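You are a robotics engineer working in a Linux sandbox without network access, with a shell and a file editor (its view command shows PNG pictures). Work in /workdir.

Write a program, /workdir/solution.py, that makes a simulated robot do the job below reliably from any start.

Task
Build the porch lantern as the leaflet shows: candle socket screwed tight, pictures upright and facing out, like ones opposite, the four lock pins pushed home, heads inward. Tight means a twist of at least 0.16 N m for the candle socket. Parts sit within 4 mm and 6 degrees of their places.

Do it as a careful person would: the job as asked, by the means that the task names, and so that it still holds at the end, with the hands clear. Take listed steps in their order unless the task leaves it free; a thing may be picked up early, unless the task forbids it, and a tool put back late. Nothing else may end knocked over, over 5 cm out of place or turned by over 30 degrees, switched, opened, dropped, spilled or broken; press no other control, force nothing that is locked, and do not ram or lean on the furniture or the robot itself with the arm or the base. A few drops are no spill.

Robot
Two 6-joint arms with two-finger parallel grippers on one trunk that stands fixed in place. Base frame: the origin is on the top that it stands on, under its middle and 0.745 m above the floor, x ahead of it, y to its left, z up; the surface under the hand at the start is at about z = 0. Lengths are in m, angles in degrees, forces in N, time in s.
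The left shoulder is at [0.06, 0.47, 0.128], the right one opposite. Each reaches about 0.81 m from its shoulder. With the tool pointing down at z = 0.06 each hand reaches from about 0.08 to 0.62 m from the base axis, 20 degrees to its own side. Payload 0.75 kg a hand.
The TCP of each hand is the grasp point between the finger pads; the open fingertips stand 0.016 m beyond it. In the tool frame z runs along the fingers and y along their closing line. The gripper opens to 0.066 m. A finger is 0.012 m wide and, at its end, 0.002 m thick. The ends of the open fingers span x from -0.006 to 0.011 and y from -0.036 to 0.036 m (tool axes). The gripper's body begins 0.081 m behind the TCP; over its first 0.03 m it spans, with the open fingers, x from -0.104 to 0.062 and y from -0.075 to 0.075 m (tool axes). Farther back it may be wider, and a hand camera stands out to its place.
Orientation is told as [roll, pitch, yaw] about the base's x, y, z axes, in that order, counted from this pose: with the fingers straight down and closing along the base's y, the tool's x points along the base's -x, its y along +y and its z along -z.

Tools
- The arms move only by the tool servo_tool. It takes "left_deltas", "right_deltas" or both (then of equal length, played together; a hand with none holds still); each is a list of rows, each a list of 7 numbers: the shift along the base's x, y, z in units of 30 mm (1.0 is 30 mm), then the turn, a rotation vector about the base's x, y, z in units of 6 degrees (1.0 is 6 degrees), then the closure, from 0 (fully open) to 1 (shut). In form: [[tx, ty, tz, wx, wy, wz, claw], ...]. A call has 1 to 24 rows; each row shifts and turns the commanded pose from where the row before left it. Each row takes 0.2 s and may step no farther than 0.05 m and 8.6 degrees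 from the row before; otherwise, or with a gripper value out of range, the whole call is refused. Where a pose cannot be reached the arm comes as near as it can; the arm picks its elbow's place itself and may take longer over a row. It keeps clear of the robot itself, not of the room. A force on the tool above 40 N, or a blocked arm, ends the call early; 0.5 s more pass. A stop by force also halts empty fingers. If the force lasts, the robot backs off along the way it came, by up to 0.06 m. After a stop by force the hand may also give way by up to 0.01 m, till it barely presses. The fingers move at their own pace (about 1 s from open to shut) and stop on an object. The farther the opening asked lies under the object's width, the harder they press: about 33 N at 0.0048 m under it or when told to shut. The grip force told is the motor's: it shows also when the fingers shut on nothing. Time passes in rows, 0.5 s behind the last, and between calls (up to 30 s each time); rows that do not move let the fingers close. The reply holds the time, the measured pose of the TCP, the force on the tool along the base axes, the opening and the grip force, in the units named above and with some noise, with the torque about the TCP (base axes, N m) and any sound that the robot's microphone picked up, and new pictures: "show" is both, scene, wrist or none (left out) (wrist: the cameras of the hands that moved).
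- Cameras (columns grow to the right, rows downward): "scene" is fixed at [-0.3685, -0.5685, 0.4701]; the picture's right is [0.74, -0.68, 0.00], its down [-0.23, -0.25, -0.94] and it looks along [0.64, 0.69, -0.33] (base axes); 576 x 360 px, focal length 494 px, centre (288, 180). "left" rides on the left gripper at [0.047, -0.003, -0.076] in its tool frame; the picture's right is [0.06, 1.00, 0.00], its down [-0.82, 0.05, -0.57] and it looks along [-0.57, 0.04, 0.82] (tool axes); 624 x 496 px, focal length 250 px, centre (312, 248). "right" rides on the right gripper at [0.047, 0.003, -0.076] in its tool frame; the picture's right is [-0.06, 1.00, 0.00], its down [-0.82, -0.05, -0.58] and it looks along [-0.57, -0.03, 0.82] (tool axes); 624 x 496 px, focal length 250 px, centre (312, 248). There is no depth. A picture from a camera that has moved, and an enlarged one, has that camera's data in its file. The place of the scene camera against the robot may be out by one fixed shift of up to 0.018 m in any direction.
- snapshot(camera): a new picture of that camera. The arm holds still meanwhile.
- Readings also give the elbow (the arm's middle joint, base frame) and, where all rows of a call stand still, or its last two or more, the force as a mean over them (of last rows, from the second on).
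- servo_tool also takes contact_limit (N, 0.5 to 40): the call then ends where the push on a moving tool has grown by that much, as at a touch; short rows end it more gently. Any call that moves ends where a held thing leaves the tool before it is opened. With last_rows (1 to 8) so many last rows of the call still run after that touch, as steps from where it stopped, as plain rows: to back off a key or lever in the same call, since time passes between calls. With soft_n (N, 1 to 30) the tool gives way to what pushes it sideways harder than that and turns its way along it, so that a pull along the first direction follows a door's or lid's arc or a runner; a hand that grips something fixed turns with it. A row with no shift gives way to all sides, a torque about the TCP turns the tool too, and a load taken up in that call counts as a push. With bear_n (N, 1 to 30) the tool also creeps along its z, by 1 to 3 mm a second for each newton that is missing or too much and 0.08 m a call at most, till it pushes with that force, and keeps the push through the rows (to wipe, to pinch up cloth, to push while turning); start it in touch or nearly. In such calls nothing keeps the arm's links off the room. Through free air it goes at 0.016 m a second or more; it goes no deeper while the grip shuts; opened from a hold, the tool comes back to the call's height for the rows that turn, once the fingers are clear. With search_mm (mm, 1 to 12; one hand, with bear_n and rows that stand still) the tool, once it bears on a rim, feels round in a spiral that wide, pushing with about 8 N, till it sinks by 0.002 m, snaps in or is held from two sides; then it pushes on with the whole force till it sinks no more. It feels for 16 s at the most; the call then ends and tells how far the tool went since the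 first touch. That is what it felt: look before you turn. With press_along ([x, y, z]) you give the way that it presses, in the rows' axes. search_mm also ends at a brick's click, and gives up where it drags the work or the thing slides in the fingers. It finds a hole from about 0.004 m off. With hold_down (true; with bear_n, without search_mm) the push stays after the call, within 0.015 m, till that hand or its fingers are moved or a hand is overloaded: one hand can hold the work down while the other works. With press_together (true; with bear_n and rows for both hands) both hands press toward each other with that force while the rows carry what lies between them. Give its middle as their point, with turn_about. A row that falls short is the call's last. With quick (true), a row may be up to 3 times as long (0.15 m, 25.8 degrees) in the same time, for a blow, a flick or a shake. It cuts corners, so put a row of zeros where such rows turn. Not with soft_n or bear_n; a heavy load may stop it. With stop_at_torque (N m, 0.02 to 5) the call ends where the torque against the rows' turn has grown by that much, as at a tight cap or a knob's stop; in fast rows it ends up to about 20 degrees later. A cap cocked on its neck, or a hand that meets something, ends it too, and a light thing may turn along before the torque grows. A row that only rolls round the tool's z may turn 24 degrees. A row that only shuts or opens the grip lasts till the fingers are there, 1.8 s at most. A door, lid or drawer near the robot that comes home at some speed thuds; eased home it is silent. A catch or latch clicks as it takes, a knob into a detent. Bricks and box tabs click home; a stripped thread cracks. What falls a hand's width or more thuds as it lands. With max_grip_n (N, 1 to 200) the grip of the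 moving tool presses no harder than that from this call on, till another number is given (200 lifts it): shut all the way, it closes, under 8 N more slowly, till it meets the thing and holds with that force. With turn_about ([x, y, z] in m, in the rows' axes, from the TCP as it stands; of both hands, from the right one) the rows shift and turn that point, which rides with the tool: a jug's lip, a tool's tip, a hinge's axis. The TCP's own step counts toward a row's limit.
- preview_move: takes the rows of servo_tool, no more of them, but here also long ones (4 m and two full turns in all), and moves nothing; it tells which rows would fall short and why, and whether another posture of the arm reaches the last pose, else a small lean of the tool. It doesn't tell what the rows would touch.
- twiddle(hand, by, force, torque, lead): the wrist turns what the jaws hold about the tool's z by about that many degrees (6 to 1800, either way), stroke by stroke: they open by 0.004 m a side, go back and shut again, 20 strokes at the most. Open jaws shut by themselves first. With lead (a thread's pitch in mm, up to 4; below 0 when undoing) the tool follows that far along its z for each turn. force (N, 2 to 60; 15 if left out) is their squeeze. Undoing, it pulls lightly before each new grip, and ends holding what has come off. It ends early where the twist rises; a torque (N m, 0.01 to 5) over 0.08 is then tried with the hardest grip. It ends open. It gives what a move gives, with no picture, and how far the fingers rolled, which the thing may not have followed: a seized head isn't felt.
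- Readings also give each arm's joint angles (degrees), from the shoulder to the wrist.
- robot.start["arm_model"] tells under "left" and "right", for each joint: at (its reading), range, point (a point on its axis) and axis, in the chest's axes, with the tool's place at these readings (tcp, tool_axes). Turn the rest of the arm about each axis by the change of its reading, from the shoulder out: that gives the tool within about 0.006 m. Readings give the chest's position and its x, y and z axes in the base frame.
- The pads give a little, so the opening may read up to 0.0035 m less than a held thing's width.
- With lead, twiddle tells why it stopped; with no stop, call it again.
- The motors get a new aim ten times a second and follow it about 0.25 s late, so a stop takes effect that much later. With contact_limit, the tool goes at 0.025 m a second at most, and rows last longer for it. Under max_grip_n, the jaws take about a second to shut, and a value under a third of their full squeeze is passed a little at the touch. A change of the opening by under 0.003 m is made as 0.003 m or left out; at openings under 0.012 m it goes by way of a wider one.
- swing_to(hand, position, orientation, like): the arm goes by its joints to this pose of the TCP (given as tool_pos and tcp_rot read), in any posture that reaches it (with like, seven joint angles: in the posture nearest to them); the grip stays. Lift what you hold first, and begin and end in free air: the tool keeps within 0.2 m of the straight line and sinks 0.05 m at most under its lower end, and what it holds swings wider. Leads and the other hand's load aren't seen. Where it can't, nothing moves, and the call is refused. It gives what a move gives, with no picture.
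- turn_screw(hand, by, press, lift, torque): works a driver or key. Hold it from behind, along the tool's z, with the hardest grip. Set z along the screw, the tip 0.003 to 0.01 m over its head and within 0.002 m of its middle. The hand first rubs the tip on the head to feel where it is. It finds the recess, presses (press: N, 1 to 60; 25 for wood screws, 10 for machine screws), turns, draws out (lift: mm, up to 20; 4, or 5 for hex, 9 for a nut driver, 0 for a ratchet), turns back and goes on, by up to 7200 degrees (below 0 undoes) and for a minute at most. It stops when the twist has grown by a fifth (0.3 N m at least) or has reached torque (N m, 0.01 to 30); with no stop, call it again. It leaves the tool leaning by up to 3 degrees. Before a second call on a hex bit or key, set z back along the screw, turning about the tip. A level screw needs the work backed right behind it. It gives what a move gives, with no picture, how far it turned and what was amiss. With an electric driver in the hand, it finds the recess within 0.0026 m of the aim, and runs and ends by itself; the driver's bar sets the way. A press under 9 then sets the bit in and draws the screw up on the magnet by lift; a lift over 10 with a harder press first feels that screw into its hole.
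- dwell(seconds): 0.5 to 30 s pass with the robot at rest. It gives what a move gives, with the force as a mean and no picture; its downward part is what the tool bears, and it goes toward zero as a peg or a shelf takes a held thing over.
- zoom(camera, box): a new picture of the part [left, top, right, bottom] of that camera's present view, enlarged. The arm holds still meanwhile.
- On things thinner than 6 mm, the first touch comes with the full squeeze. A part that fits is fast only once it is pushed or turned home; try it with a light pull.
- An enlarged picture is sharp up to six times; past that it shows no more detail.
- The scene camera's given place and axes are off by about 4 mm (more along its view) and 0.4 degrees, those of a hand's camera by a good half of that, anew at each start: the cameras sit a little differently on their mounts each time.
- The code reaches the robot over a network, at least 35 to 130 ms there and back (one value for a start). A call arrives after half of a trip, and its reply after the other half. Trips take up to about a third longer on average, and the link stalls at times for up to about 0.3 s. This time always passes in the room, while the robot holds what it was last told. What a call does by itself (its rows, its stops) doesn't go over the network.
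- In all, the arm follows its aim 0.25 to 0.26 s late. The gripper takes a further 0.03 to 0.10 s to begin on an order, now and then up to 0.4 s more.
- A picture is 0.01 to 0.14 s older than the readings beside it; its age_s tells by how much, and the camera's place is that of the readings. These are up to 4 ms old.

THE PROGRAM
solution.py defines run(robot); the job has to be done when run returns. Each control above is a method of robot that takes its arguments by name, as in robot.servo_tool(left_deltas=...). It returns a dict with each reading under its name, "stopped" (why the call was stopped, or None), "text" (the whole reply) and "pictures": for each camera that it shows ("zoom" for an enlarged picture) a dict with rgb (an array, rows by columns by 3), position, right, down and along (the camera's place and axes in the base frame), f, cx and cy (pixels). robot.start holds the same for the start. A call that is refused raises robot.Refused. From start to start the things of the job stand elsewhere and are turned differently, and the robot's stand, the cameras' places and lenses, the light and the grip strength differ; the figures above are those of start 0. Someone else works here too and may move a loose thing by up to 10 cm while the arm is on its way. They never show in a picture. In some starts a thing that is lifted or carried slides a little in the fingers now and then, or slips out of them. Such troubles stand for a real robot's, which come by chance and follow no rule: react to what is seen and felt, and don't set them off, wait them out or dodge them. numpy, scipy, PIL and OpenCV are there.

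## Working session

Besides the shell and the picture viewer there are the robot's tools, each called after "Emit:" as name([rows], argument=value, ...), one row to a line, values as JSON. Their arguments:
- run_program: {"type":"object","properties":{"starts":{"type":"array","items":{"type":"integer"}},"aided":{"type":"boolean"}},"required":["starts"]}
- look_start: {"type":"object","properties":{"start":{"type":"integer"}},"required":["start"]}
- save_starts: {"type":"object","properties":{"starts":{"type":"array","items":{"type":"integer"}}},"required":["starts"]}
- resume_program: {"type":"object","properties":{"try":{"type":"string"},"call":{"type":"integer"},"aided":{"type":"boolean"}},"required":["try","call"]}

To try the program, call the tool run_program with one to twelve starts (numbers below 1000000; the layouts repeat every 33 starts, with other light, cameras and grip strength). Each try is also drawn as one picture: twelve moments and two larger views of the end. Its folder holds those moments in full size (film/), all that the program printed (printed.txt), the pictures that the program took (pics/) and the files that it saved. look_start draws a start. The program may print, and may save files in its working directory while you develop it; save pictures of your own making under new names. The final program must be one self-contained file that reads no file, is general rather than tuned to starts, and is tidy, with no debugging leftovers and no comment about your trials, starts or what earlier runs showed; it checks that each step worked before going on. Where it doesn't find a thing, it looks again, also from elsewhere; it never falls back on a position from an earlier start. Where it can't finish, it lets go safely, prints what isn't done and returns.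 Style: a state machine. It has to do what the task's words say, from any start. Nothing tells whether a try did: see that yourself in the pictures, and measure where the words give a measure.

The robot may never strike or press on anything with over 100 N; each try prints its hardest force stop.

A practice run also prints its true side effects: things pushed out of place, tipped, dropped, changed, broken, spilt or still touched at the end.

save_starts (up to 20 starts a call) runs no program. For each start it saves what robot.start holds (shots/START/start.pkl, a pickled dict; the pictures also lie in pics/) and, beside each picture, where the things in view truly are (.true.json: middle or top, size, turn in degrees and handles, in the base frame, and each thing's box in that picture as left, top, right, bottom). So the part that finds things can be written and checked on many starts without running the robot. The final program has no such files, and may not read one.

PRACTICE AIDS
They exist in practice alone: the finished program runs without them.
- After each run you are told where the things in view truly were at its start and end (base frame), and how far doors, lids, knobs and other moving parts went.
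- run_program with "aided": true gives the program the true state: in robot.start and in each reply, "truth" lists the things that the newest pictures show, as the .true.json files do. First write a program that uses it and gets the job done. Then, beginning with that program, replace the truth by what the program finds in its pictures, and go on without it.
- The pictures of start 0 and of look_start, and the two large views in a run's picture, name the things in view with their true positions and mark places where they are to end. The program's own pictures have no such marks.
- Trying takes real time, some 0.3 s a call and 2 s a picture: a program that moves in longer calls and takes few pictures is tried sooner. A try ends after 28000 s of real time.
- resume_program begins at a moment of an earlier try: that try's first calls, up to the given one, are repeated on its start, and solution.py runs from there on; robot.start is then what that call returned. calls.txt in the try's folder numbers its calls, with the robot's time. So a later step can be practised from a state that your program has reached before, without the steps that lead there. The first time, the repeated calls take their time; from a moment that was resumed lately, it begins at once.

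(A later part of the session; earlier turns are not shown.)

```bash
cd /workdir; cat src/f_find.py src/h_eyes.py
```

```text
# ---------------------------------------------------------------- finding things by colour

TABLE_HUE = np.array([0.25, 0.32])
# Ranges of log brightness, log red/green and log green/blue, counted from the table's colour.
COLOURS = {
    'dark': ((-0.95, -0.1), (-0.14, 0.08), (-0.34, -0.11)),
    'red': ((-1.8, 0.2), (0.12, 0.9), (-0.25, 0.3)),
    'brass': ((-1.6, 0.6), (-0.15, 0.4), (0.17, 1.5)),
    'wood': ((0.22, 1.2), (-0.3, -0.06), (-0.15, 0.06)),
    'wax': ((0.25, 1.2), (-0.3, -0.11), (-0.25, -0.08)),
    'paper': ((0.05, 1.3), (-0.42, -0.13), (-0.48, -0.16)),
    'maple': ((-1.8, 0.3), (0.5, 2.5), (-0.6, 0.3)),
    'pine': ((-2.0, 0.0), (-1.6, -0.42), (-0.4, 0.6)),
}


def log_colours(rgb):
    logs = np.log(cv2.GaussianBlur(rgb.astype(np.float32), (0, 0), 0.7) + 8)
    return np.dstack([logs.mean(2), logs[..., 0] - logs[..., 1], logs[..., 1] - logs[..., 2]])


def in_work_area(points):
    return ((points[..., :2] > WORK_AREA[0]) & (points[..., :2] < WORK_AREA[1])).all(-1)


class Pattern:
    """Points of a resting shape that show its colour from above, and points that do not."""

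    def __init__(self, shape, colour, marks, blanks, step, least, height=0.0, yaws=None):
        self.shape, self.colour, self.least, self.height = shape, colour, least, height * MM
        self.marks, self.blanks, self.step = np.vstack(marks) * MM, np.vstack(blanks) * MM, step * MM
        reach = norm((self.marks - self.marks[0])[:, :2], axis=1).max()
        count = int(2 * np.pi / shape.symmetry * reach / self.step) + 1 if shape.symmetry else 1
        self.yaws = np.arange(count) * 2 * np.pi / max(shape.symmetry, 1) / count if yaws is None else yaws


def lattice(xs, ys, zs):
    return np.array(list(itertools.product(xs, ys, zs)), float)


def border(half, z, count=4):
    return along(np.array(outline(rectangle(half, half, z))), np.full(4, count))[0]


def post_set_shape():
    """The holder with its posts, as far as they look the same in any turn."""
    solids, edges = [box(56, 56, 0, 31)], wires(box(56, 56, 0, 31))
    for x, y, z in POST_PLACES:
        shaft, head = box(11, 11, z, z + POST_BODY, x, y), box(6, 6, z + POST_BODY, z + POST_TOP, x, y)
        solids += [shaft, head]
        edges += wires(shaft) + uprights(head)
    return Shape(solids, edges, symmetry=4)


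def rail_shape():
    """The top rail of a panel, which shows from above however the panels hide each other."""
    rail = box(PANEL_HALF_WIDTH, 2.5, PANEL_HEIGHT - 9, PANEL_HEIGHT)
    return Shape([rail], outline(rail[4:]) + uprights(rail), symmetry=2)


PATTERNS = {
    'base': Pattern(BASE, 'dark', [lattice((12, -12, 34, -34), (20, -20, 36, -36), [BASE_TOP]),
                                   border(70, BASE_TOP)], [border(92, BASE_TOP)], 7, 0.72),
    'leaflet': Pattern(LEAFLET, 'paper', [on_leaflet((0, -100, 100, -200, 200), (10, 50, 130, 200, 290))],
                       [lattice([-14], np.arange(-200, 201, 50), [0]), on_leaflet((-228, 228), (0, 15, 30))],
                       10, 0.5, yaws=np.arange(-24, 25, 3) * DEG),
    'post holder': Pattern(post_set_shape(), 'red',
                           [place + lattice([0], [0], (165, 135, 100, 60, 15)) for place in POST_PLACES],
                           [lattice((-60, 0, 60), (-32, 32), (100, 165)),
                            lattice((-32, 32), (-60, 0, 60), (100, 165)),
                            POST_PLACES + (0, 0, 190)], 5, 0.5),
    'panel': Pattern(rail_shape(), 'wood',
                     [lattice((0, -12, 12, -24, 24, -36, 36, -49, 49), [0], [PANEL_HEIGHT])],
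                     [lattice((-30, 0, 30), (-9, 9), [PANEL_HEIGHT]),
                      lattice((-59, -58, 58, 59), (-1, 1), [PANEL_HEIGHT])], 2, 0.65, RACK_FLOOR),
    'frame': Pattern(FRAME, 'dark', [lattice((35, -35), [0], [12]), border(68, 12), border(53, 12, 3)],
                     [border(88, 12), lattice((-25, 0, 25), (-29, 29), [12])], 6, 0.6),
    'socket': Pattern(SOCKET, 'brass', [[(0, 0, 28)], circle(16, 29, 12)], [circle(30, 26, 12)], 3, 0.55),
    'candle': Pattern(CANDLE, 'wax', [circle(9, 50, 6), circle(14, 50, 10)], [circle(25, 50, 12)],
                      3, 0.5),
    'pin': Pattern(PIN, 'wood', [[(-7, 0, 16)], lattice((-10, -4), (-3, 3), [16]),
                                 lattice((8, 12, 16, 20, 23), [0], [6])],
                   [lattice((12, 20), (-8, 8), [6]), [(33, 0, 6), (-21, 0, 16), (-7, 12, 16),
                                                      (-7, -12, 16)]], 1.6, 0.55),
}


class Colours:
    """A picture's colours, counted from the table's, and which pixels show no known thing."""

    def __init__(self, world, picture):
        self.picture, self.where = picture, picture.camera.pose()
        self.values = log_colours(picture.rgb)
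        grid = np.stack(np.meshgrid(*(np.arange(3, size + 3, 6) for size in picture.size)), -1)
        ground = self.on_plane(grid.reshape(-1, 2), 0.0)
        clear = ~world.screen(picture.camera, self.where)(apply(inverse(self.where), ground))
        self.clear = clear.reshape(grid.shape[:2])
        cells = np.minimum(grid.reshape(-1, 2), picture.size - 1)[clear & in_work_area(ground)]
        table = self.values[cells[:, 1], cells[:, 0]]
        table = table[(np.abs(table[:, 1:] - TABLE_HUE) < 0.09).all(1)]
        if len(table) > 700:
            picture.camera.table_colours.append(np.median(table, axis=0))
        self.values -= np.median(picture.camera.table_colours or [(4.75, *TABLE_HUE)], axis=0)

    def on_plane(self, pixels, height):
        """Where the pixels' rays meet a level plane, or else a point far along them."""
        rays = np.c_[(pixels - self.picture.centre) / self.picture.focal, np.ones(len(pixels))]
        rays = rays @ self.where[:3, :3].T
        length = (self.where[2, 3] - height) / np.maximum(-rays[:, 2:], 1e-6)
        return self.where[:3, 3] + rays * np.clip(length, 0.01, 2)

    def mask(self, colour):
        low, high = np.array(COLOURS[colour]).T
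        return ((self.values > low) & (self.values < high)).all(2)

    def sample(self, mask, points):
        """The mask at points of the base frame, and which of them can be told."""
        pixels = self.picture.project(apply(inverse(self.where), points))
        x, y = np.moveaxis(np.clip(pixels.round(), 0, self.picture.size - 1).astype(int), -1, 0)
        return mask[y, x], self.picture.contains(pixels, 0) & self.clear[y // 6, x // 6]

    def candidates(self, pattern, count=4):
        """The resting poses at which a pattern matches best."""
        mask = self.mask(pattern.colour)
        y, x = np.nonzero(mask)
        keys = self.on_plane(np.c_[x, y][self.clear[y // 6, x // 6]], pattern.marks[0, 2] + pattern.height)
        keys = keys[in_work_area(keys)]
        keys = keys[np.unique(np.round(keys[:, :2] / pattern.step) @ (1, 4096), return_index=True)[1]]
        keys = keys[RANDOM.permutation(len(keys))[:2500]]
        scores, poses = [], []
        for yaw in pattern.yaws:
            origins = keys - rot_z(yaw) @ pattern.marks[0]
            score = np.zeros(len(keys))
            for points, sign, share in ((pattern.marks, 1, 0.75), (pattern.blanks, -1, 0.5)):
                hits, told = self.sample(mask, origins[:, None] + points @ rot_z(yaw).T)
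                score += sign * (hits & told).sum(1) / np.maximum(told.sum(1), 1)
                score -= told.mean(1) < share
            scores.append(score)
            poses.append(np.c_[origins[:, :2], np.full(len(keys), yaw)])
        scores, poses, found = np.concatenate(scores), np.concatenate(poses), []
        while len(found) < count and len(scores) and scores.max() > pattern.least:
            x, y, yaw = poses[(scores + 1e-3 * RANDOM.random(len(scores))).argmax()]
            found.append(pose((x, y, pattern.height), rot_z(yaw)))
            scores[norm(poses[:, :2] - (x, y), axis=1) < min(pattern.shape.radius, 0.025) + 3 * pattern.step] = -1
        return found


# ---------------------------------------------------------------- looking

SIGHT = np.array([-0.12, 0.0, 0.993])
RESTING = spread([15, 15, 0.4], [0.2, 0.2, 10])
LEANING = spread([15, 15, 0.5], [2.5, 0.3, 10])
SHOVED = spread([5, 5, 0.1], [0.1, 0.1, 3])
IN_RACK = spread([0.7, 0.3, 0.2], [2.5, 0.15, 0.3])
IN_HOLDER = spread(0.5, [0.8, 0.8, 2.5])
MOTIF = lattice(np.arange(-24, 25, 3), [-3.2], np.arange(45, 100, 3)) * MM


class Eyes:
    """Aims the cameras, takes pictures and works them into the estimate."""

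    def __init__(self, world, link):
        self.world, self.link = world, link
        start = link.robot.start['pictures']
        self.scene = Camera(world, 'scene', None, camera_pose(start['scene']), spread(12, 0.45),
                            start['scene'])
        self.cells = lattice(*(np.arange(low + 0.02, high, 0.035) for low, high in WORK_AREA.T), [0.02])
        self.times_seen = np.zeros(len(self.cells))
        self.picture = None

    def shoot(self, camera, points=None, margin=0.012):
        """A picture, enlarged to the given points; None if they are out of view."""
        if points is None:
            data = self.link.call('snapshot', camera=camera.name)['pictures'][camera.name]
        else:
            seen = apply(inverse(camera.pose()), points)
            pixels = camera.lens.project(seen)
            if not camera.lens.contains(pixels, -20).any():
                return None
            scale = camera.lens.focal / max(np.median(seen[:, 2]), 0.03)
            low, high = (np.clip(ends, 0, camera.lens.size) for ends in
                         (pixels.min(0) - margin * scale, pixels.max(0) + margin * scale))
            share = np.clip(max(*(high - low) / camera.lens.size, scale / 5000), 1 / 6, 1)
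            size = camera.lens.size * share
            corner = np.clip((low + high - size) / 2, 0, camera.lens.size - size)
            box = [float(value) for value in (*corner, *corner + size)]
            data = self.link.call('zoom', camera=camera.name, box=box)['pictures']['zoom']
        for arm in self.world.arms:
            if arm.camera is camera:
                arm.stand_at(camera_pose(data) @ inverse(arm.mount))
        return Picture(data, camera)

    def measure(self, picture, watched=()):
        """Fits the known bodies in a picture, the large and steady ones first."""
        bodies = sorted((body for body in self.world.bodies if body.shape is not LEAFLET), key=lambda body: (
            body.shape is not BASE, body not in watched, -body.shape.radius))
        return self.world.measure(picture, bodies, [*watched, *(body for body in bodies if body.parent is None)])

    def look(self, camera, watched, points=None, margin=0.012):
        """Measures what shows in a picture of some bodies; gives those that are where they seem."""
        points = np.vstack([body.corners() for body in watched]) if points is None else points
        self.picture = self.shoot(camera, points, margin)
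        fits = self.measure(self.picture, watched) if self.picture else {}
        return [body for body, fit in fits.items() if fit.good]

    def orient(self, post):
        """Lets the last picture vote on which way a post's grooves and hole face; True if that is new."""
        local = post.local
        for quarter in range(4):
            post.local = local @ pose(rotation=rot_z(quarter * np.pi / 2))
            fit = self.world.fit(self.picture, post, 1.0)
            post.votes[quarter] += (fit.matches - 0.5).sum() if fit else 0
        best = int(post.votes.argmax())
        post.local, post.votes = local @ pose(rotation=rot_z(best * np.pi / 2)), np.roll(post.votes, -best)
        if best:
            post.forget(IN_HOLDER)
        return best != 0

    def identify(self, panel):
        """Tells from the last picture which tree a panel shows, and on which side."""
        camera, colours = self.picture.camera, Colours(self.world, self.picture)
        for half_turn in (np.eye(4), pose(rotation=rot_z(np.pi))):
            points = apply(panel.pose() @ half_turn, MOTIF)
            points = points[self.in_view(camera, camera.pose(), points, lens=self.picture)]
            counts = {kind: colours.sample(colours.mask(kind), points)[0].sum() for kind in ('maple', 'pine')}
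            kind = max(counts, key=counts.get)
            if counts[kind] > max(12, 0.15 * len(points), 4 * min(counts.values())):
                panel.put(panel.parent, panel.pose() @ half_turn, IN_RACK / 4, IN_RACK)
                panel.kind = kind
                return

    def in_view(self, camera, where, points, skip=(), lens=None):
        seen, lens = apply(inverse(where), points), lens or camera.lens
        visible = lens.contains(lens.project(seen), 8)
        visible[visible] = ~self.world.screen(camera, where, skip)(seen[visible])
        return visible

    def viewpoints(self, arm, target, distances, count=60, spin=0.5):
        """Joint angles at which the arm's camera has a target in its clear upper half."""
        offset = target - arm.shoulder.local[:3, 3]
        found = []
        for _ in range(count * 25):
            rotation = tool_rotation(np.arctan2(offset[1], offset[0]) + RANDOM.uniform(-1.7, 1.7),
                                     RANDOM.uniform(-0.2, 1.4), RANDOM.uniform(-spin, spin))
            place = target - rotation @ (SIGHT * RANDOM.uniform(*distances) + arm.mount[:3, 3])
            joints = arm.joints_for(pose(place, rotation))
            if arm.room(joints) > 4 * DEG and np.abs(joints[3]) < 2 and place[0] > 0.1:
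                found.append(joints)
            if len(found) == count:
                break
        return found

    def take_best(self, arm, views, worth, extra=()):
        """Moves the arm to the worthiest of the views that it can get to."""
        room = Room(arm, extra=extra)
        views = [joints for joints in views if room.clearance(joints) > TRAVEL_MARGIN + 4 * MM]
        values = [worth(joints, arm.pose_at(joints) @ arm.camera.local)
                  - 0.15 * norm((joints - arm.joints) * JOINT_LEVERS) for joints in views]
        for index in np.argsort(values)[::-1][:4]:
            try:
                room.route(views[index])
            except StepFailed:
                continue
            travel(arm, views[index])
            return True
        return False

    def aim(self, arm, points, skip=(), distances=(0.16, 0.42), unlike=(), extra=(), steep=0.6):
        """Moves an arm to where its camera sees the points well, from a new side if need be."""
        target = points.mean(0)

        def worth(_, where):
            line = where[:3, 3] - target
            direction = line / norm(line)
            likeness = max([abs(direction @ other) for other in unlike], default=0)
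            return 2 * self.in_view(arm.camera, where, points, skip).mean() - 1.2 * norm(line) \
                - likeness ** 2 - 0.6 * abs(direction[2] - steep)
        return self.take_best(arm, self.viewpoints(arm, target, distances), worth, extra)

    def line_of_sight(self, camera, points):
        line = camera.pose()[:3, 3] - points.mean(0)
        return line / norm(line)

    def scan(self, arm, wanted, focus=None):
        """Looks at the part of the table seen least, and finds what it can of the wanted bodies."""
        need = 0.35 ** self.times_seen * (1 if focus is None else
                                          np.exp(-norm(self.cells - focus, axis=1) / 0.12))
        near = need * (norm(self.cells - arm.shoulder.local[:3, 3], axis=1) < 0.68)
        targets = self.cells[RANDOM.choice(len(near), 12, p=near ** 2 / (near ** 2).sum())]

        def covered(where):
            offsets = where[:3, 3] - self.cells
            return self.in_view(arm.camera, where, self.cells) \
                & (norm(offsets, axis=1) < 0.62) & (norm(offsets[:, :2], axis=1) < 1.2 * offsets[:, 2])
        views = [view for target in targets for view in self.viewpoints(arm, target, (0.34, 0.5), 5, 1.5)]
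        self.take_best(arm, views, lambda _, where: 4 * need[covered(where)].sum() / need.sum())
        self.spot(arm.camera, wanted)
        self.times_seen += covered(arm.camera.pose())

    def spot(self, camera, wanted):
        """Finds wanted bodies in a camera's present view."""
        picture = self.shoot(camera)
        self.measure(picture)
        for name, pattern in PATTERNS.items():
            missing = [body for body in wanted if body.name == name and not body.known]
            guesses = Colours(self.world, picture).candidates(pattern, len(missing) + 1) if missing else []
            for guess in guesses:
                close = picture
                if missing and pattern.shape.radius < 0.06:
                    close = self.shoot(camera, apply(guess, pattern.shape.corners), 0.025)
                    guess = next(iter(Colours(self.world, close).candidates(pattern, 1)), None)
                if missing and guess is not None and self.confirm(close, missing[0], pattern, guess):
                    missing.pop(0)

    def confirm(self, picture, body, pattern, guess):
        """Takes a guess as the body's pose if the edges bear it out."""
        shape, body.shape = body.shape, pattern.shape
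        body.put(None, guess, LEANING if shape is PANEL else RESTING, SHOVED)
        scale = picture.focal / norm(picture.camera.pose()[:3, 3] - body.middle())
        fit = self.world.fit(picture, body, 2 + 1.2 * pattern.step * scale)
        body.known = bool(fit and fit.good and fit.support > 0.58)
        if body.known:
            self.world.absorb(picture.camera, body, fit)
        body.shape = shape
        return body.known

    def calibrate(self, arm, base, count):
        """Pictures of the base from postures that differ as much as they can."""
        top = apply(base.pose(), rectangle(80, 80, BASE_TOP) * MM)
        postures, album = [arm.joints], []
        for _ in range(count + 3):
            def worth(joints, where):
                novelty = min(norm((joints - other) * (2, 2, 2, 1, 1, 0.6)) for other in postures)
                return novelty + 2 * self.in_view(arm.camera, where, top, [base]).mean()
            self.take_best(arm, self.viewpoints(arm, top.mean(0), (0.3, 0.55), spin=1.6), worth)
            picture = self.shoot(arm.camera, apply(base.pose(), BASE.corners), 0.05)
            postures.append(arm.joints)
            fit = self.world.fit(picture, base)
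            if fit and fit.good and fit.count > 60:
                self.world.absorb(arm.camera, base, fit)
                album.append((arm, arm.joints, fit))
            if len(album) == count:
                return album
        raise StepFailed(f'the {arm.name} camera does not show the base')

    def recalibrate(self, base, album):
        """Works through the calibration fits anew, now about the nearly right values."""
        present = [arm.joints for arm in self.world.arms]
        for arm in self.world.arms:
            arm.doubt_calibration()
        base.forget(RESTING)
        for arm, joints, fit in album:
            arm.set_joints(joints)
            self.world.absorb(arm.camera, base, fit)
        for arm, joints in zip(self.world.arms, present):
            arm.set_joints(joints)
```

```bash
cd /workdir; cat dev/dbg.py dev/build.sh dev/lg.sh dev/ed.py dev/load.py dev/fake.py dev/plan.py dev/extra.py
```

```text
# ================= dev harness =================
import pickle,io,os,time,traceback,sys
np.set_printoptions(precision=2,suppress=True,linewidth=200)
G=globals();D=dict(n=0,pic=0,job=None,truth=None,t=0,t0=time.time())
class Pk(pickle.Pickler):
    def persistent_id(s,o):
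        if isinstance(o,(Shape,Pattern)) or (isinstance(o,type) and G.get(o.__name__) is o):
            for k,v in G.items():
                if v is o: return k
            for k,v in PATTERNS.items():
                if v is o: return 'PATTERNS["%s"]'%k
                if v.shape is o: return 'PATTERNS["%s"].shape'%k
        if isinstance(o,Picture): return 'None'
        if isinstance(o,Grip):
            for sh,gs in GRIPS.items():
                if o in gs: return 'GRIPS[%s][%d]'%(s.persistent_id(sh),gs.index(o))
        if o is D.get('robot',D): return 'D.get("robot")'
class Up(pickle.Unpickler):
    def persistent_load(s,k): return eval(k,G)
def dump(o,f):
    with open(f,'wb') as h: Pk(h).dump(o)
def undump(f): return Up(open(f,'rb')).load()
def log(*a):
    if D.get('robot') is None: return print(f"[{D['n']} p{D['pic']}]",*a,flush=True)
    with open('log.txt','a') as h: print(f"[{D['n']} p{D['pic']} {D['t']:.0f}s]",*a,file=h)
def say(*a): log(*a);print(f"[{D['n']} {D['t']:.0f}s]",*a,flush=True)
def six(v): return np.r_[v[:3]*1e3,v[3:]/DEG].round(1)
def nm(b): return b.name.replace(' ','')+(str([x for x in b.world.bodies if x.name==b.name].index(b)) if b.name in('post','panel','pin') else '')
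def wrap(cls,name):
    old=getattr(cls,name)
    def deco(f): setattr(cls,name,lambda *a,**k: f(old,*a,**k))
    return deco
def overlay(p):
    if not hasattr(p,'im'): p.im=cv2.resize((255*(p.rgb[:,:,::-1]/255.)**.75).astype(np.uint8),None,fx=1.5,fy=1.5,interpolation=cv2.INTER_CUBIC)
    return p.im
def show(im,fit,s=1.5):
    for u,n,m in zip(fit.samples.pixels,fit.samples.normals,fit.matches):
        t=np.array([n[1],-n[0]])*1.5;a,b=((u-t+.5)*s-.5)*16,((u+t+.5)*s-.5)*16
        cv2.line(im,tuple(a.astype(int)),tuple(b.astype(int)),(0 if fit.good else 255,int(255*min(1,2*m)),int(255*min(1,2-2*m))),1,cv2.LINE_AA,4)
@wrap(Link,'call')
def _(old,s,name,**k):
    D['n']+=1;r=old(s,name,**k);D['t']=r.get('time',D['t']);D['reply']=r
    if r.get('truth'): D['truth']=r['truth']
    if r['stopped']: log('STOPPED',name,r['stopped'])
    snd=[l for l in r['text'].split('\n') if l.strip() and not l.startswith(('left_','right_','time','chest','stopped','left joints allow','right joints allow')) and name not in('zoom','snapshot')]
    if snd: log(snd)
    return r
@wrap(Eyes,'shoot')
def _(old,s,*a,**k):
    p=old(s,*a,**k)
    if p is not None:
        D['pic']+=1;p.id=D['pic'];ok,enc=cv2.imencode('.png',p.rgb)
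        dump((s.world,p.camera,dict(f=p.focal,cx=p.centre[0]+.5,cy=p.centre[1]+.5),enc),f'w{p.id:03d}.pkl');cv2.imwrite(f'o{p.id:03d}.jpg',overlay(p))
    return p
@wrap(World,'fit')
def _(old,s,p,b,*a,**k):
    e=inverse(p.camera.pose())@b.pose();f=old(s,p,b,*a,**k)
    if f:
        D.setdefault('fits',[]).append(f"{nm(b)} {f.count} {f.support:.2f} s{f.surprise:.1f}{'' if f.good else ' BAD'} {norm((f.relative-e)[:3]@np.r_[f.samples.points.mean(0),1])*1e3:.1f}")
        if not D.get('inm'): log(p.camera.name,'fit',D['fits'].pop())
        show(overlay(p),f)
        if hasattr(p,'id'): cv2.imwrite(f'o{p.id:03d}.jpg',p.im)
    return f
@wrap(World,'measure')
def _(old,s,p,*a,**k):
    D['inm']=1;D['fits']=[];r=old(s,p,*a,**k);D['inm']=0;log(f'o{getattr(p,"id",0):03d}',p.camera.name,'z%.1f'%(p.focal/p.camera.lens.focal),'|'.join(D['fits']));return r
def reload_pic(f):
    w,cam,d,enc=undump(f);d['rgb']=cv2.imdecode(enc,1);return w,Picture(d,cam)
def report(job):
    for a in job.world.arms: log(a.name,'off',a.linkage.offsets/DEG,'sh',six(difference(a.nominal,a.shoulder.local)),'cam',six(difference(a.mount,a.camera.local)))
    log('; '.join(f"{nm(b)} {(b.middle()*1e3).round().astype(int)} {yaw_of(b.pose())/DEG:.0f}" if b.known else nm(b)+' ???' for b in job.world.bodies))
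@wrap(Arm,'follow')
def _(old,s,path,*a,**k):
    s.lastlead=np.sign(path[-1]-([s.joints]+[p for p in path if p is not path[-1]])[-1])*k.get('free',True);r=old(s,path,*a,**k);s.lastlead=np.zeros(6);g=s.pose_at(path[-1]);rp=D['reply']
    log(' mv',s.name[0],len(path),'' if k.get('free',True) else 'C','at',(s.pose()[:3,3]*1e3).round(1),'miss',((s.pose()-g)[:3,3]*1e3).round(1),(turn_vector(s.pose()@inverse(g))/DEG).round(1),'F',rp[s.name+'_wrist_force'],'Mz',rp[s.name+'_ft_torque'][2],'w',round(s.opening*1e3,1),'eq',((s.joints-path[-1])/DEG).round(1).tolist(),'sag',(s.sag/DEG).round(1).tolist());return r
@wrap(Arm,'advance')
def _(old,s,goal,points,way,*a,**k):
    D['adv']=(s,apply(inverse(goal),points),points,way,[]);r=old(s,goal,points,way,*a,**k);o=D.pop('adv')[4]
    log(' adv',s.name[0],'left %.1f'%(r*1e3),'(lat|left|F)',' '.join(o),'rot',(turn_vector(s.pose()@inverse(goal))/DEG).round(1),'w',round(s.opening*1e3,1));return r
@wrap(Arm,'send')
def _(old,s,rows,**k):
    q0=s.joints;r=old(s,rows,**k)
    if 'adv' in D:
        _,ri,pt,way,o=D['adv'];e=pt-apply(s.pose(),ri);l=e@way;o.append('%.1f|%.1f|%.0f'%(norm(e-np.outer(l,way),axis=1).max()*1e3,l.mean()*1e3,-np.array(D['reply'][s.name+'_wrist_force'])@way))
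    elif not r:
        with open('moves.txt','a') as h: print(s.side,int(bool(s.held)),len(rows),*np.r_[q0,s.joints,solve_joints(s.command),getattr(s,'lastlead',np.zeros(6))].round(5),file=h)
    return r
@wrap(Arm,'set_opening')
def _(old,s,o,**k):
    a=s.pose();r=old(s,o,**k);log(' grip',s.name[0],round(o*1e3,1),'->',round(s.opening*1e3,1),s.squeeze,'shift',((s.pose()-a)[:3,3]*1e3).round(1));return r
def dm(m): return f"{nm(m.body)} {m.arm.name} grip{GRIPS[m.body.shape].index(m.grip) if m.grip in GRIPS[m.body.shape] else ''} lean{m.grip.lean} {(m.grip.pose[:3,3]*1e3).round()} -> {m.seat and (m.seat.home()[:3,3]*1e3).round()} short{m.short*1e3:.0f}"+(' THEN '+dm(m.then) if m.then else '')
@wrap(Planner,'best')
def _(old,s,*a,**k):
    t=time.process_time();r=old(s,*a,**k)
    if not D.get('quiet'): log('PLAN %.1f'%r[0],r[1] and dm(r[1]),'%.0fs'%(time.process_time()-t))
    return r
@wrap(Seat,'doubt')
def _(old,s,b):
    r=old(s,b);log(' doubt %.2f'%(norm(r)*1e3),'miss',((apply(b.pose(),s.keys)-s.targets())*1e3).round(1).tolist() if s.mates else '','inhand',six(difference(inverse(D['job'].move.grip.pose),b.local)));return r
DEFAULTS=dict(move=None,failures=0,setbacks=0,strokes=0)
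@wrap(Arm,'twist')
def _(old,s):
    r=old(s);log(' twist %.3f j6 %.1f'%(r,s.joints[5]/DEG));return r
def upgrade(job):
    for a in job.world.arms:
        if not hasattr(a,'way'): a.way=np.zeros(3)
        if not hasattr(a,'sag'): a.sag=np.zeros(6);a.anchor()
    if not hasattr(job,'post_seats'):
        job.post_seats=[post_seat(job.base,c) for c in range(4)];job.panel_seats,job.frame_seats,job.pin_seats=[],[],[];job.state='choose'
        for b in job.world.bodies: b.kind,b.votes=None,np.zeros(4);b.seat=None;b.sunk={'post':.022,'panel':.018}.get(b.name,0)
        for p in job.panels: p.put(job.rack,p.pose(),spread(1,[1,.3,1]))
    for b in job.world.bodies:
        if not hasattr(b,'slack'): b.slack=SHOVED if b.parent is None else IN_RACK if b.parent is job.rack else IN_HOLDER if b.parent is job.holder else PLAYS.get(b.shape,IN_HOLDER)
        if not hasattr(b,'fast'): b.fast=b is job.socket and getattr(job,'tight',False)
    job.failures=job.setbacks=0
    if 'PATCH' in G: PATCH(job)
    for k,v in G.get('DEFAULTS',{}).items():
        if not hasattr(job,k): setattr(job,k,v)
def run(robot):
    D['robot']=robot
    if RESUME:
        job,D['n'],D['pic']=undump(RESUME);job.link.robot=robot;upgrade(job)
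    else: job=Job(robot)
    D['job']=job
    for name in STATES:
        @wrap(Job,name)
        def _(old,s,*a,name=name):
            if not a:
                dump((s,D['n'],D['pic']),f"s{D['n']:04d}_{name}.pkl");log('==',name,f"real {time.time()-D['t0']:.0f} cpu {time.process_time():.0f}")
                if name=='choose' and s.move and s.move.body.seat: log('SEATED',nm(s.move.body),six(difference(s.move.seat.home(),s.move.body.pose())),'base',(s.base.pose()[:2,3]*1e3).round(1),'%.1f'%(yaw_of(s.base.pose())/DEG))
                if STOP(s,name): raise KeyboardInterrupt
            try: return old(s,*a)
            except StepFailed as e: log('FAILED',name,e);raise
    try: job.run()
    except KeyboardInterrupt: pass
    except Exception: log(traceback.format_exc());say(' '.join(l.strip() for l in traceback.format_exc().split('\n') if '^' not in l and '~' not in l)[-400:])
    report(job);dump((job,D['n'],D['pic']),'end.pkl');say(f"END {job.state} real {time.time()-D['t0']:.0f} cpu {time.process_time():.0f}")
#!/bin/bash
# usage: build.sh [resume pkl|-] [stop expr over s,name] ; dev build with harness
cd /workdir; R=${1:--}; [ "$R" = "-" ] && R=None || R="'/workdir/$R'"
{ cat src/*.py dev/dbg.py; echo "RESUME=$R"; echo "STOP=lambda s,name: ${2:-False}"; echo "STATES=[k for k,v in vars(Job).items() if callable(v) and v.__code__.co_argcount==1 and k not in('run','fill_holders') and (k in('calibrate','recover') or \"return '%s'\"%k in SRC or \"else '%s'\"%k in SRC)]" | sed "s/^/SRC=$(cat src/*.py | grep -o "\(return\|else\) '[a-z_]*'" | sort -u | tr '\n' ' ' | sed 's/^/"/;s/$/"/')\n/"; [ -f dev/extra.py ] && cat dev/extra.py; } > solution.py
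python -c "exec(open('/workdir/solution.py').read());print(STATES)"
#!/bin/bash
# lg.sh RUN from to pattern width
f=$(ls -d /workdir/runs/$1*|head -1)/log.txt
awk -F'[[ ]' -v a=${2:-0} -v b=${3:-99999} '$2>=a && $2<=b' $f | grep -E "${4:-.}" | uniq | cut -c1-${5:-260}
def sub(f,a,b):
    f='/workdir/'+(f if '/' in f else 'src/'+f);s=open(f).read(); assert s.count(a)==1,(f,s.count(a),a); open(f,'w').write(s.replace(a,b))
def between(f,a,b,new):
    f='/workdir/'+(f if '/' in f else 'src/'+f);s=open(f).read(); assert s.count(a)==1,(f,s.count(a),a); i=s.index(a);j=s.index(b,i+1) if b else len(s); open(f,'w').write(s[:i]+new+s[j:])
import sys,os
os.chdir('/workdir')
import glob
exec(''.join(open(f).read() for f in sorted(glob.glob('/workdir/src/*.py')))+open('/workdir/dev/dbg.py').read(),globals())
exec(open('/workdir/dev/load.py').read())
sys.path.insert(0,'/workdir/dev')
from truth import things
class FakeRobot:
    Refused=KeyError
    def __init__(s,k): s.start=pickle.load(open(f'/workdir/shots/{k}/start.pkl','rb'))
def fake(k):
    job=Job(FakeRobot(k));T=things(k);S=spread(.5,.3);used=set()
    K={'lantern base':'base','battery candle':'candle','grooved post':'post','lock pin':'pin','maple panel':'panel','pine panel':'panel','lantern frame':'frame','candle socket':'socket','panel holder':'panel holder','post holder':'post holder'}
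    for t in T:
        n=K.get(t['name'])
        if not n: continue
        b=next((b for b in job.world.bodies if b.name==n and not b.known),None)
        if b is None: continue
        c=np.array(t['centre']);c[2]=t['foot_top_z'][0]
        b.put(None,pose(c,rot_z(t['yaw']*DEG+np.pi*(n=='pin')))@pose({'post':(0,0,.022),'pin':(-.006,0,0)}.get(n,(0,0,0))),S)
        b.sunk={'post':.022,'panel':.018}.get(n,0);b.kind=t['name'].split()[0]
    P=[p for p in job.posts if p.known]
    if not job.holder.known and P: job.holder.put(None,pose(np.mean([p.pose()[:3,3] for p in P],0)*(1,1,0),P[0].pose()[:3,:3]),S)
    P=[p for p in job.panels if p.known]
    if not job.rack.known and P: job.rack.put(None,pose(np.mean([p.pose()[:3,3] for p in P],0)*(1,1,0),P[0].pose()[:3,:3]),S)
    job.leaflet.put(None,pose((max(job.base.pose()[0,3]+.16,.55),.08,0)),S)
    return job
exec(open('/workdir/dev/fake.py').read())
S=spread(.5,.3);D['quiet']=1
def do(job,bodies,seats,out):
    bodies=[b for b in bodies if b.known and b.seat is None];s=''
    if not bodies: out.append('-');return
    for rep in range(4):
        c,m=Planner(job.world,bodies,seats).best()
        for a in job.world.arms: a.held=None
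        if m is None: s+='NONE';m=Move(bodies[0],None,None,seats[0]);break
        d=lambda m:f"{m.arm.name[0]}{m.grip.lean}"+(f"s{m.short*1e3:.0f}" if m.short and m.body.shape is PANEL else '')
        if not rep: s=f'{c:.1f}:'
        if m.then:
            s+=d(m)+'>';bodies=[m.body];a=m.then.arm;a.held,a.grip=m.body,m.then.grip;m.body.put(a.tool,a.pose()@inverse(a.grip.pose),S);continue
        if m.seat.parent is None: s+=f"{d(m)}T";m.body.put(None,m.seat.home(),S);m.body.sunk=0;continue
        s+=d(m);break
    m.body.put(m.seat.parent,m.seat.home(),S);m.body.seat=m.seat
    if m.body.shape is PIN:
        m.body.put(m.seat.parent,m.seat.home()@pose((-.012,0,0)),S);p=pinch_move(job.world,m.body,0);s+='/'+(d(p) if p else 'NOPINCH');m.body.put(m.seat.parent,m.seat.home(),S)
    out.append(s)
    return m
for k in eval(sys.argv[1]):
    job=fake(k);out=[];t=time.time();b=job.base
    do(job,[job.socket],socket_seats(b),out)
    if not job.socket.known: job.socket.put(b,socket_seats(b)[0].home(),S)
    do(job,[job.candle],candle_seats(job.socket),out);out.append('|')
    seats=[post_seat(b,c) for c in range(4)];posts=[None]*4;free=list(seats)
    for _ in range(4):
        m=do(job,job.posts,free,out)
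        if m: posts[seats.index(m.seat)]=m.body;free.remove(m.seat)
    if None in posts: print(k,' '.join(out));continue
    out.append('|');q=int(np.argmin([Planner(job.world,[job.frame],[frame_seat(b,posts,q),frame_seat(b,posts,q+2)]).best()[0] for q in (0,1)])) if job.frame.known else 0
    for kind,qq in(('maple',q),('pine',1-q)):
        free=[panel_seat(b,posts,s) for s in(qq,qq+2)]
        for _ in range(2):
            m=do(job,[p for p in job.panels if getattr(p,'kind','')==kind],free,out)
            if m: free.remove(m.seat)
    out.append('|');do(job,[job.frame],[frame_seat(b,posts,q),frame_seat(b,posts,q+2)],out);out.append('|')
    if not job.frame.known: job.frame.put(b,frame_seat(b,posts,q).home(),S)
    free=[pin_seat(p) for p in posts]
    for i,p in enumerate(job.pins):
        if not p.known: p.put(None,pose((.12,.1+.05*i,0)),S)
    for _ in range(4):
        m=do(job,job.pins,free,out)
        if m: free.remove(m.seat)
    print(k,(b.pose()[:2,3]*1e3).round().astype(int),' '.join(out),f'{time.time()-t:.0f}s',flush=True)
SHORT_STOPS[PIN]=[8*MM]
def study_panels(s):
    posts=[seat.body for seat in s.post_seats]
    s.frame_seats=[frame_seat(s.base,posts,h) for h in range(4)];s.pin_seats=[pin_seat(p) for p in posts]
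    for p in s.panels: p.seat=True
    return 'choose'
Job.study_panels=study_panels
@wrap(Arm,'close_along')
def _(old,s,wide,narrow,offset):
    if D.get('did'): return old(s,wide,narrow,offset)
    D['did']=1;s.set_opening(wide)
    for f in (2,4,6,9,12,16,22):
        s.set_opening(0,max_grip_n=f);say(f,s.opening,s.squeeze)
    s.set_opening(0,max_grip_n=200)
```

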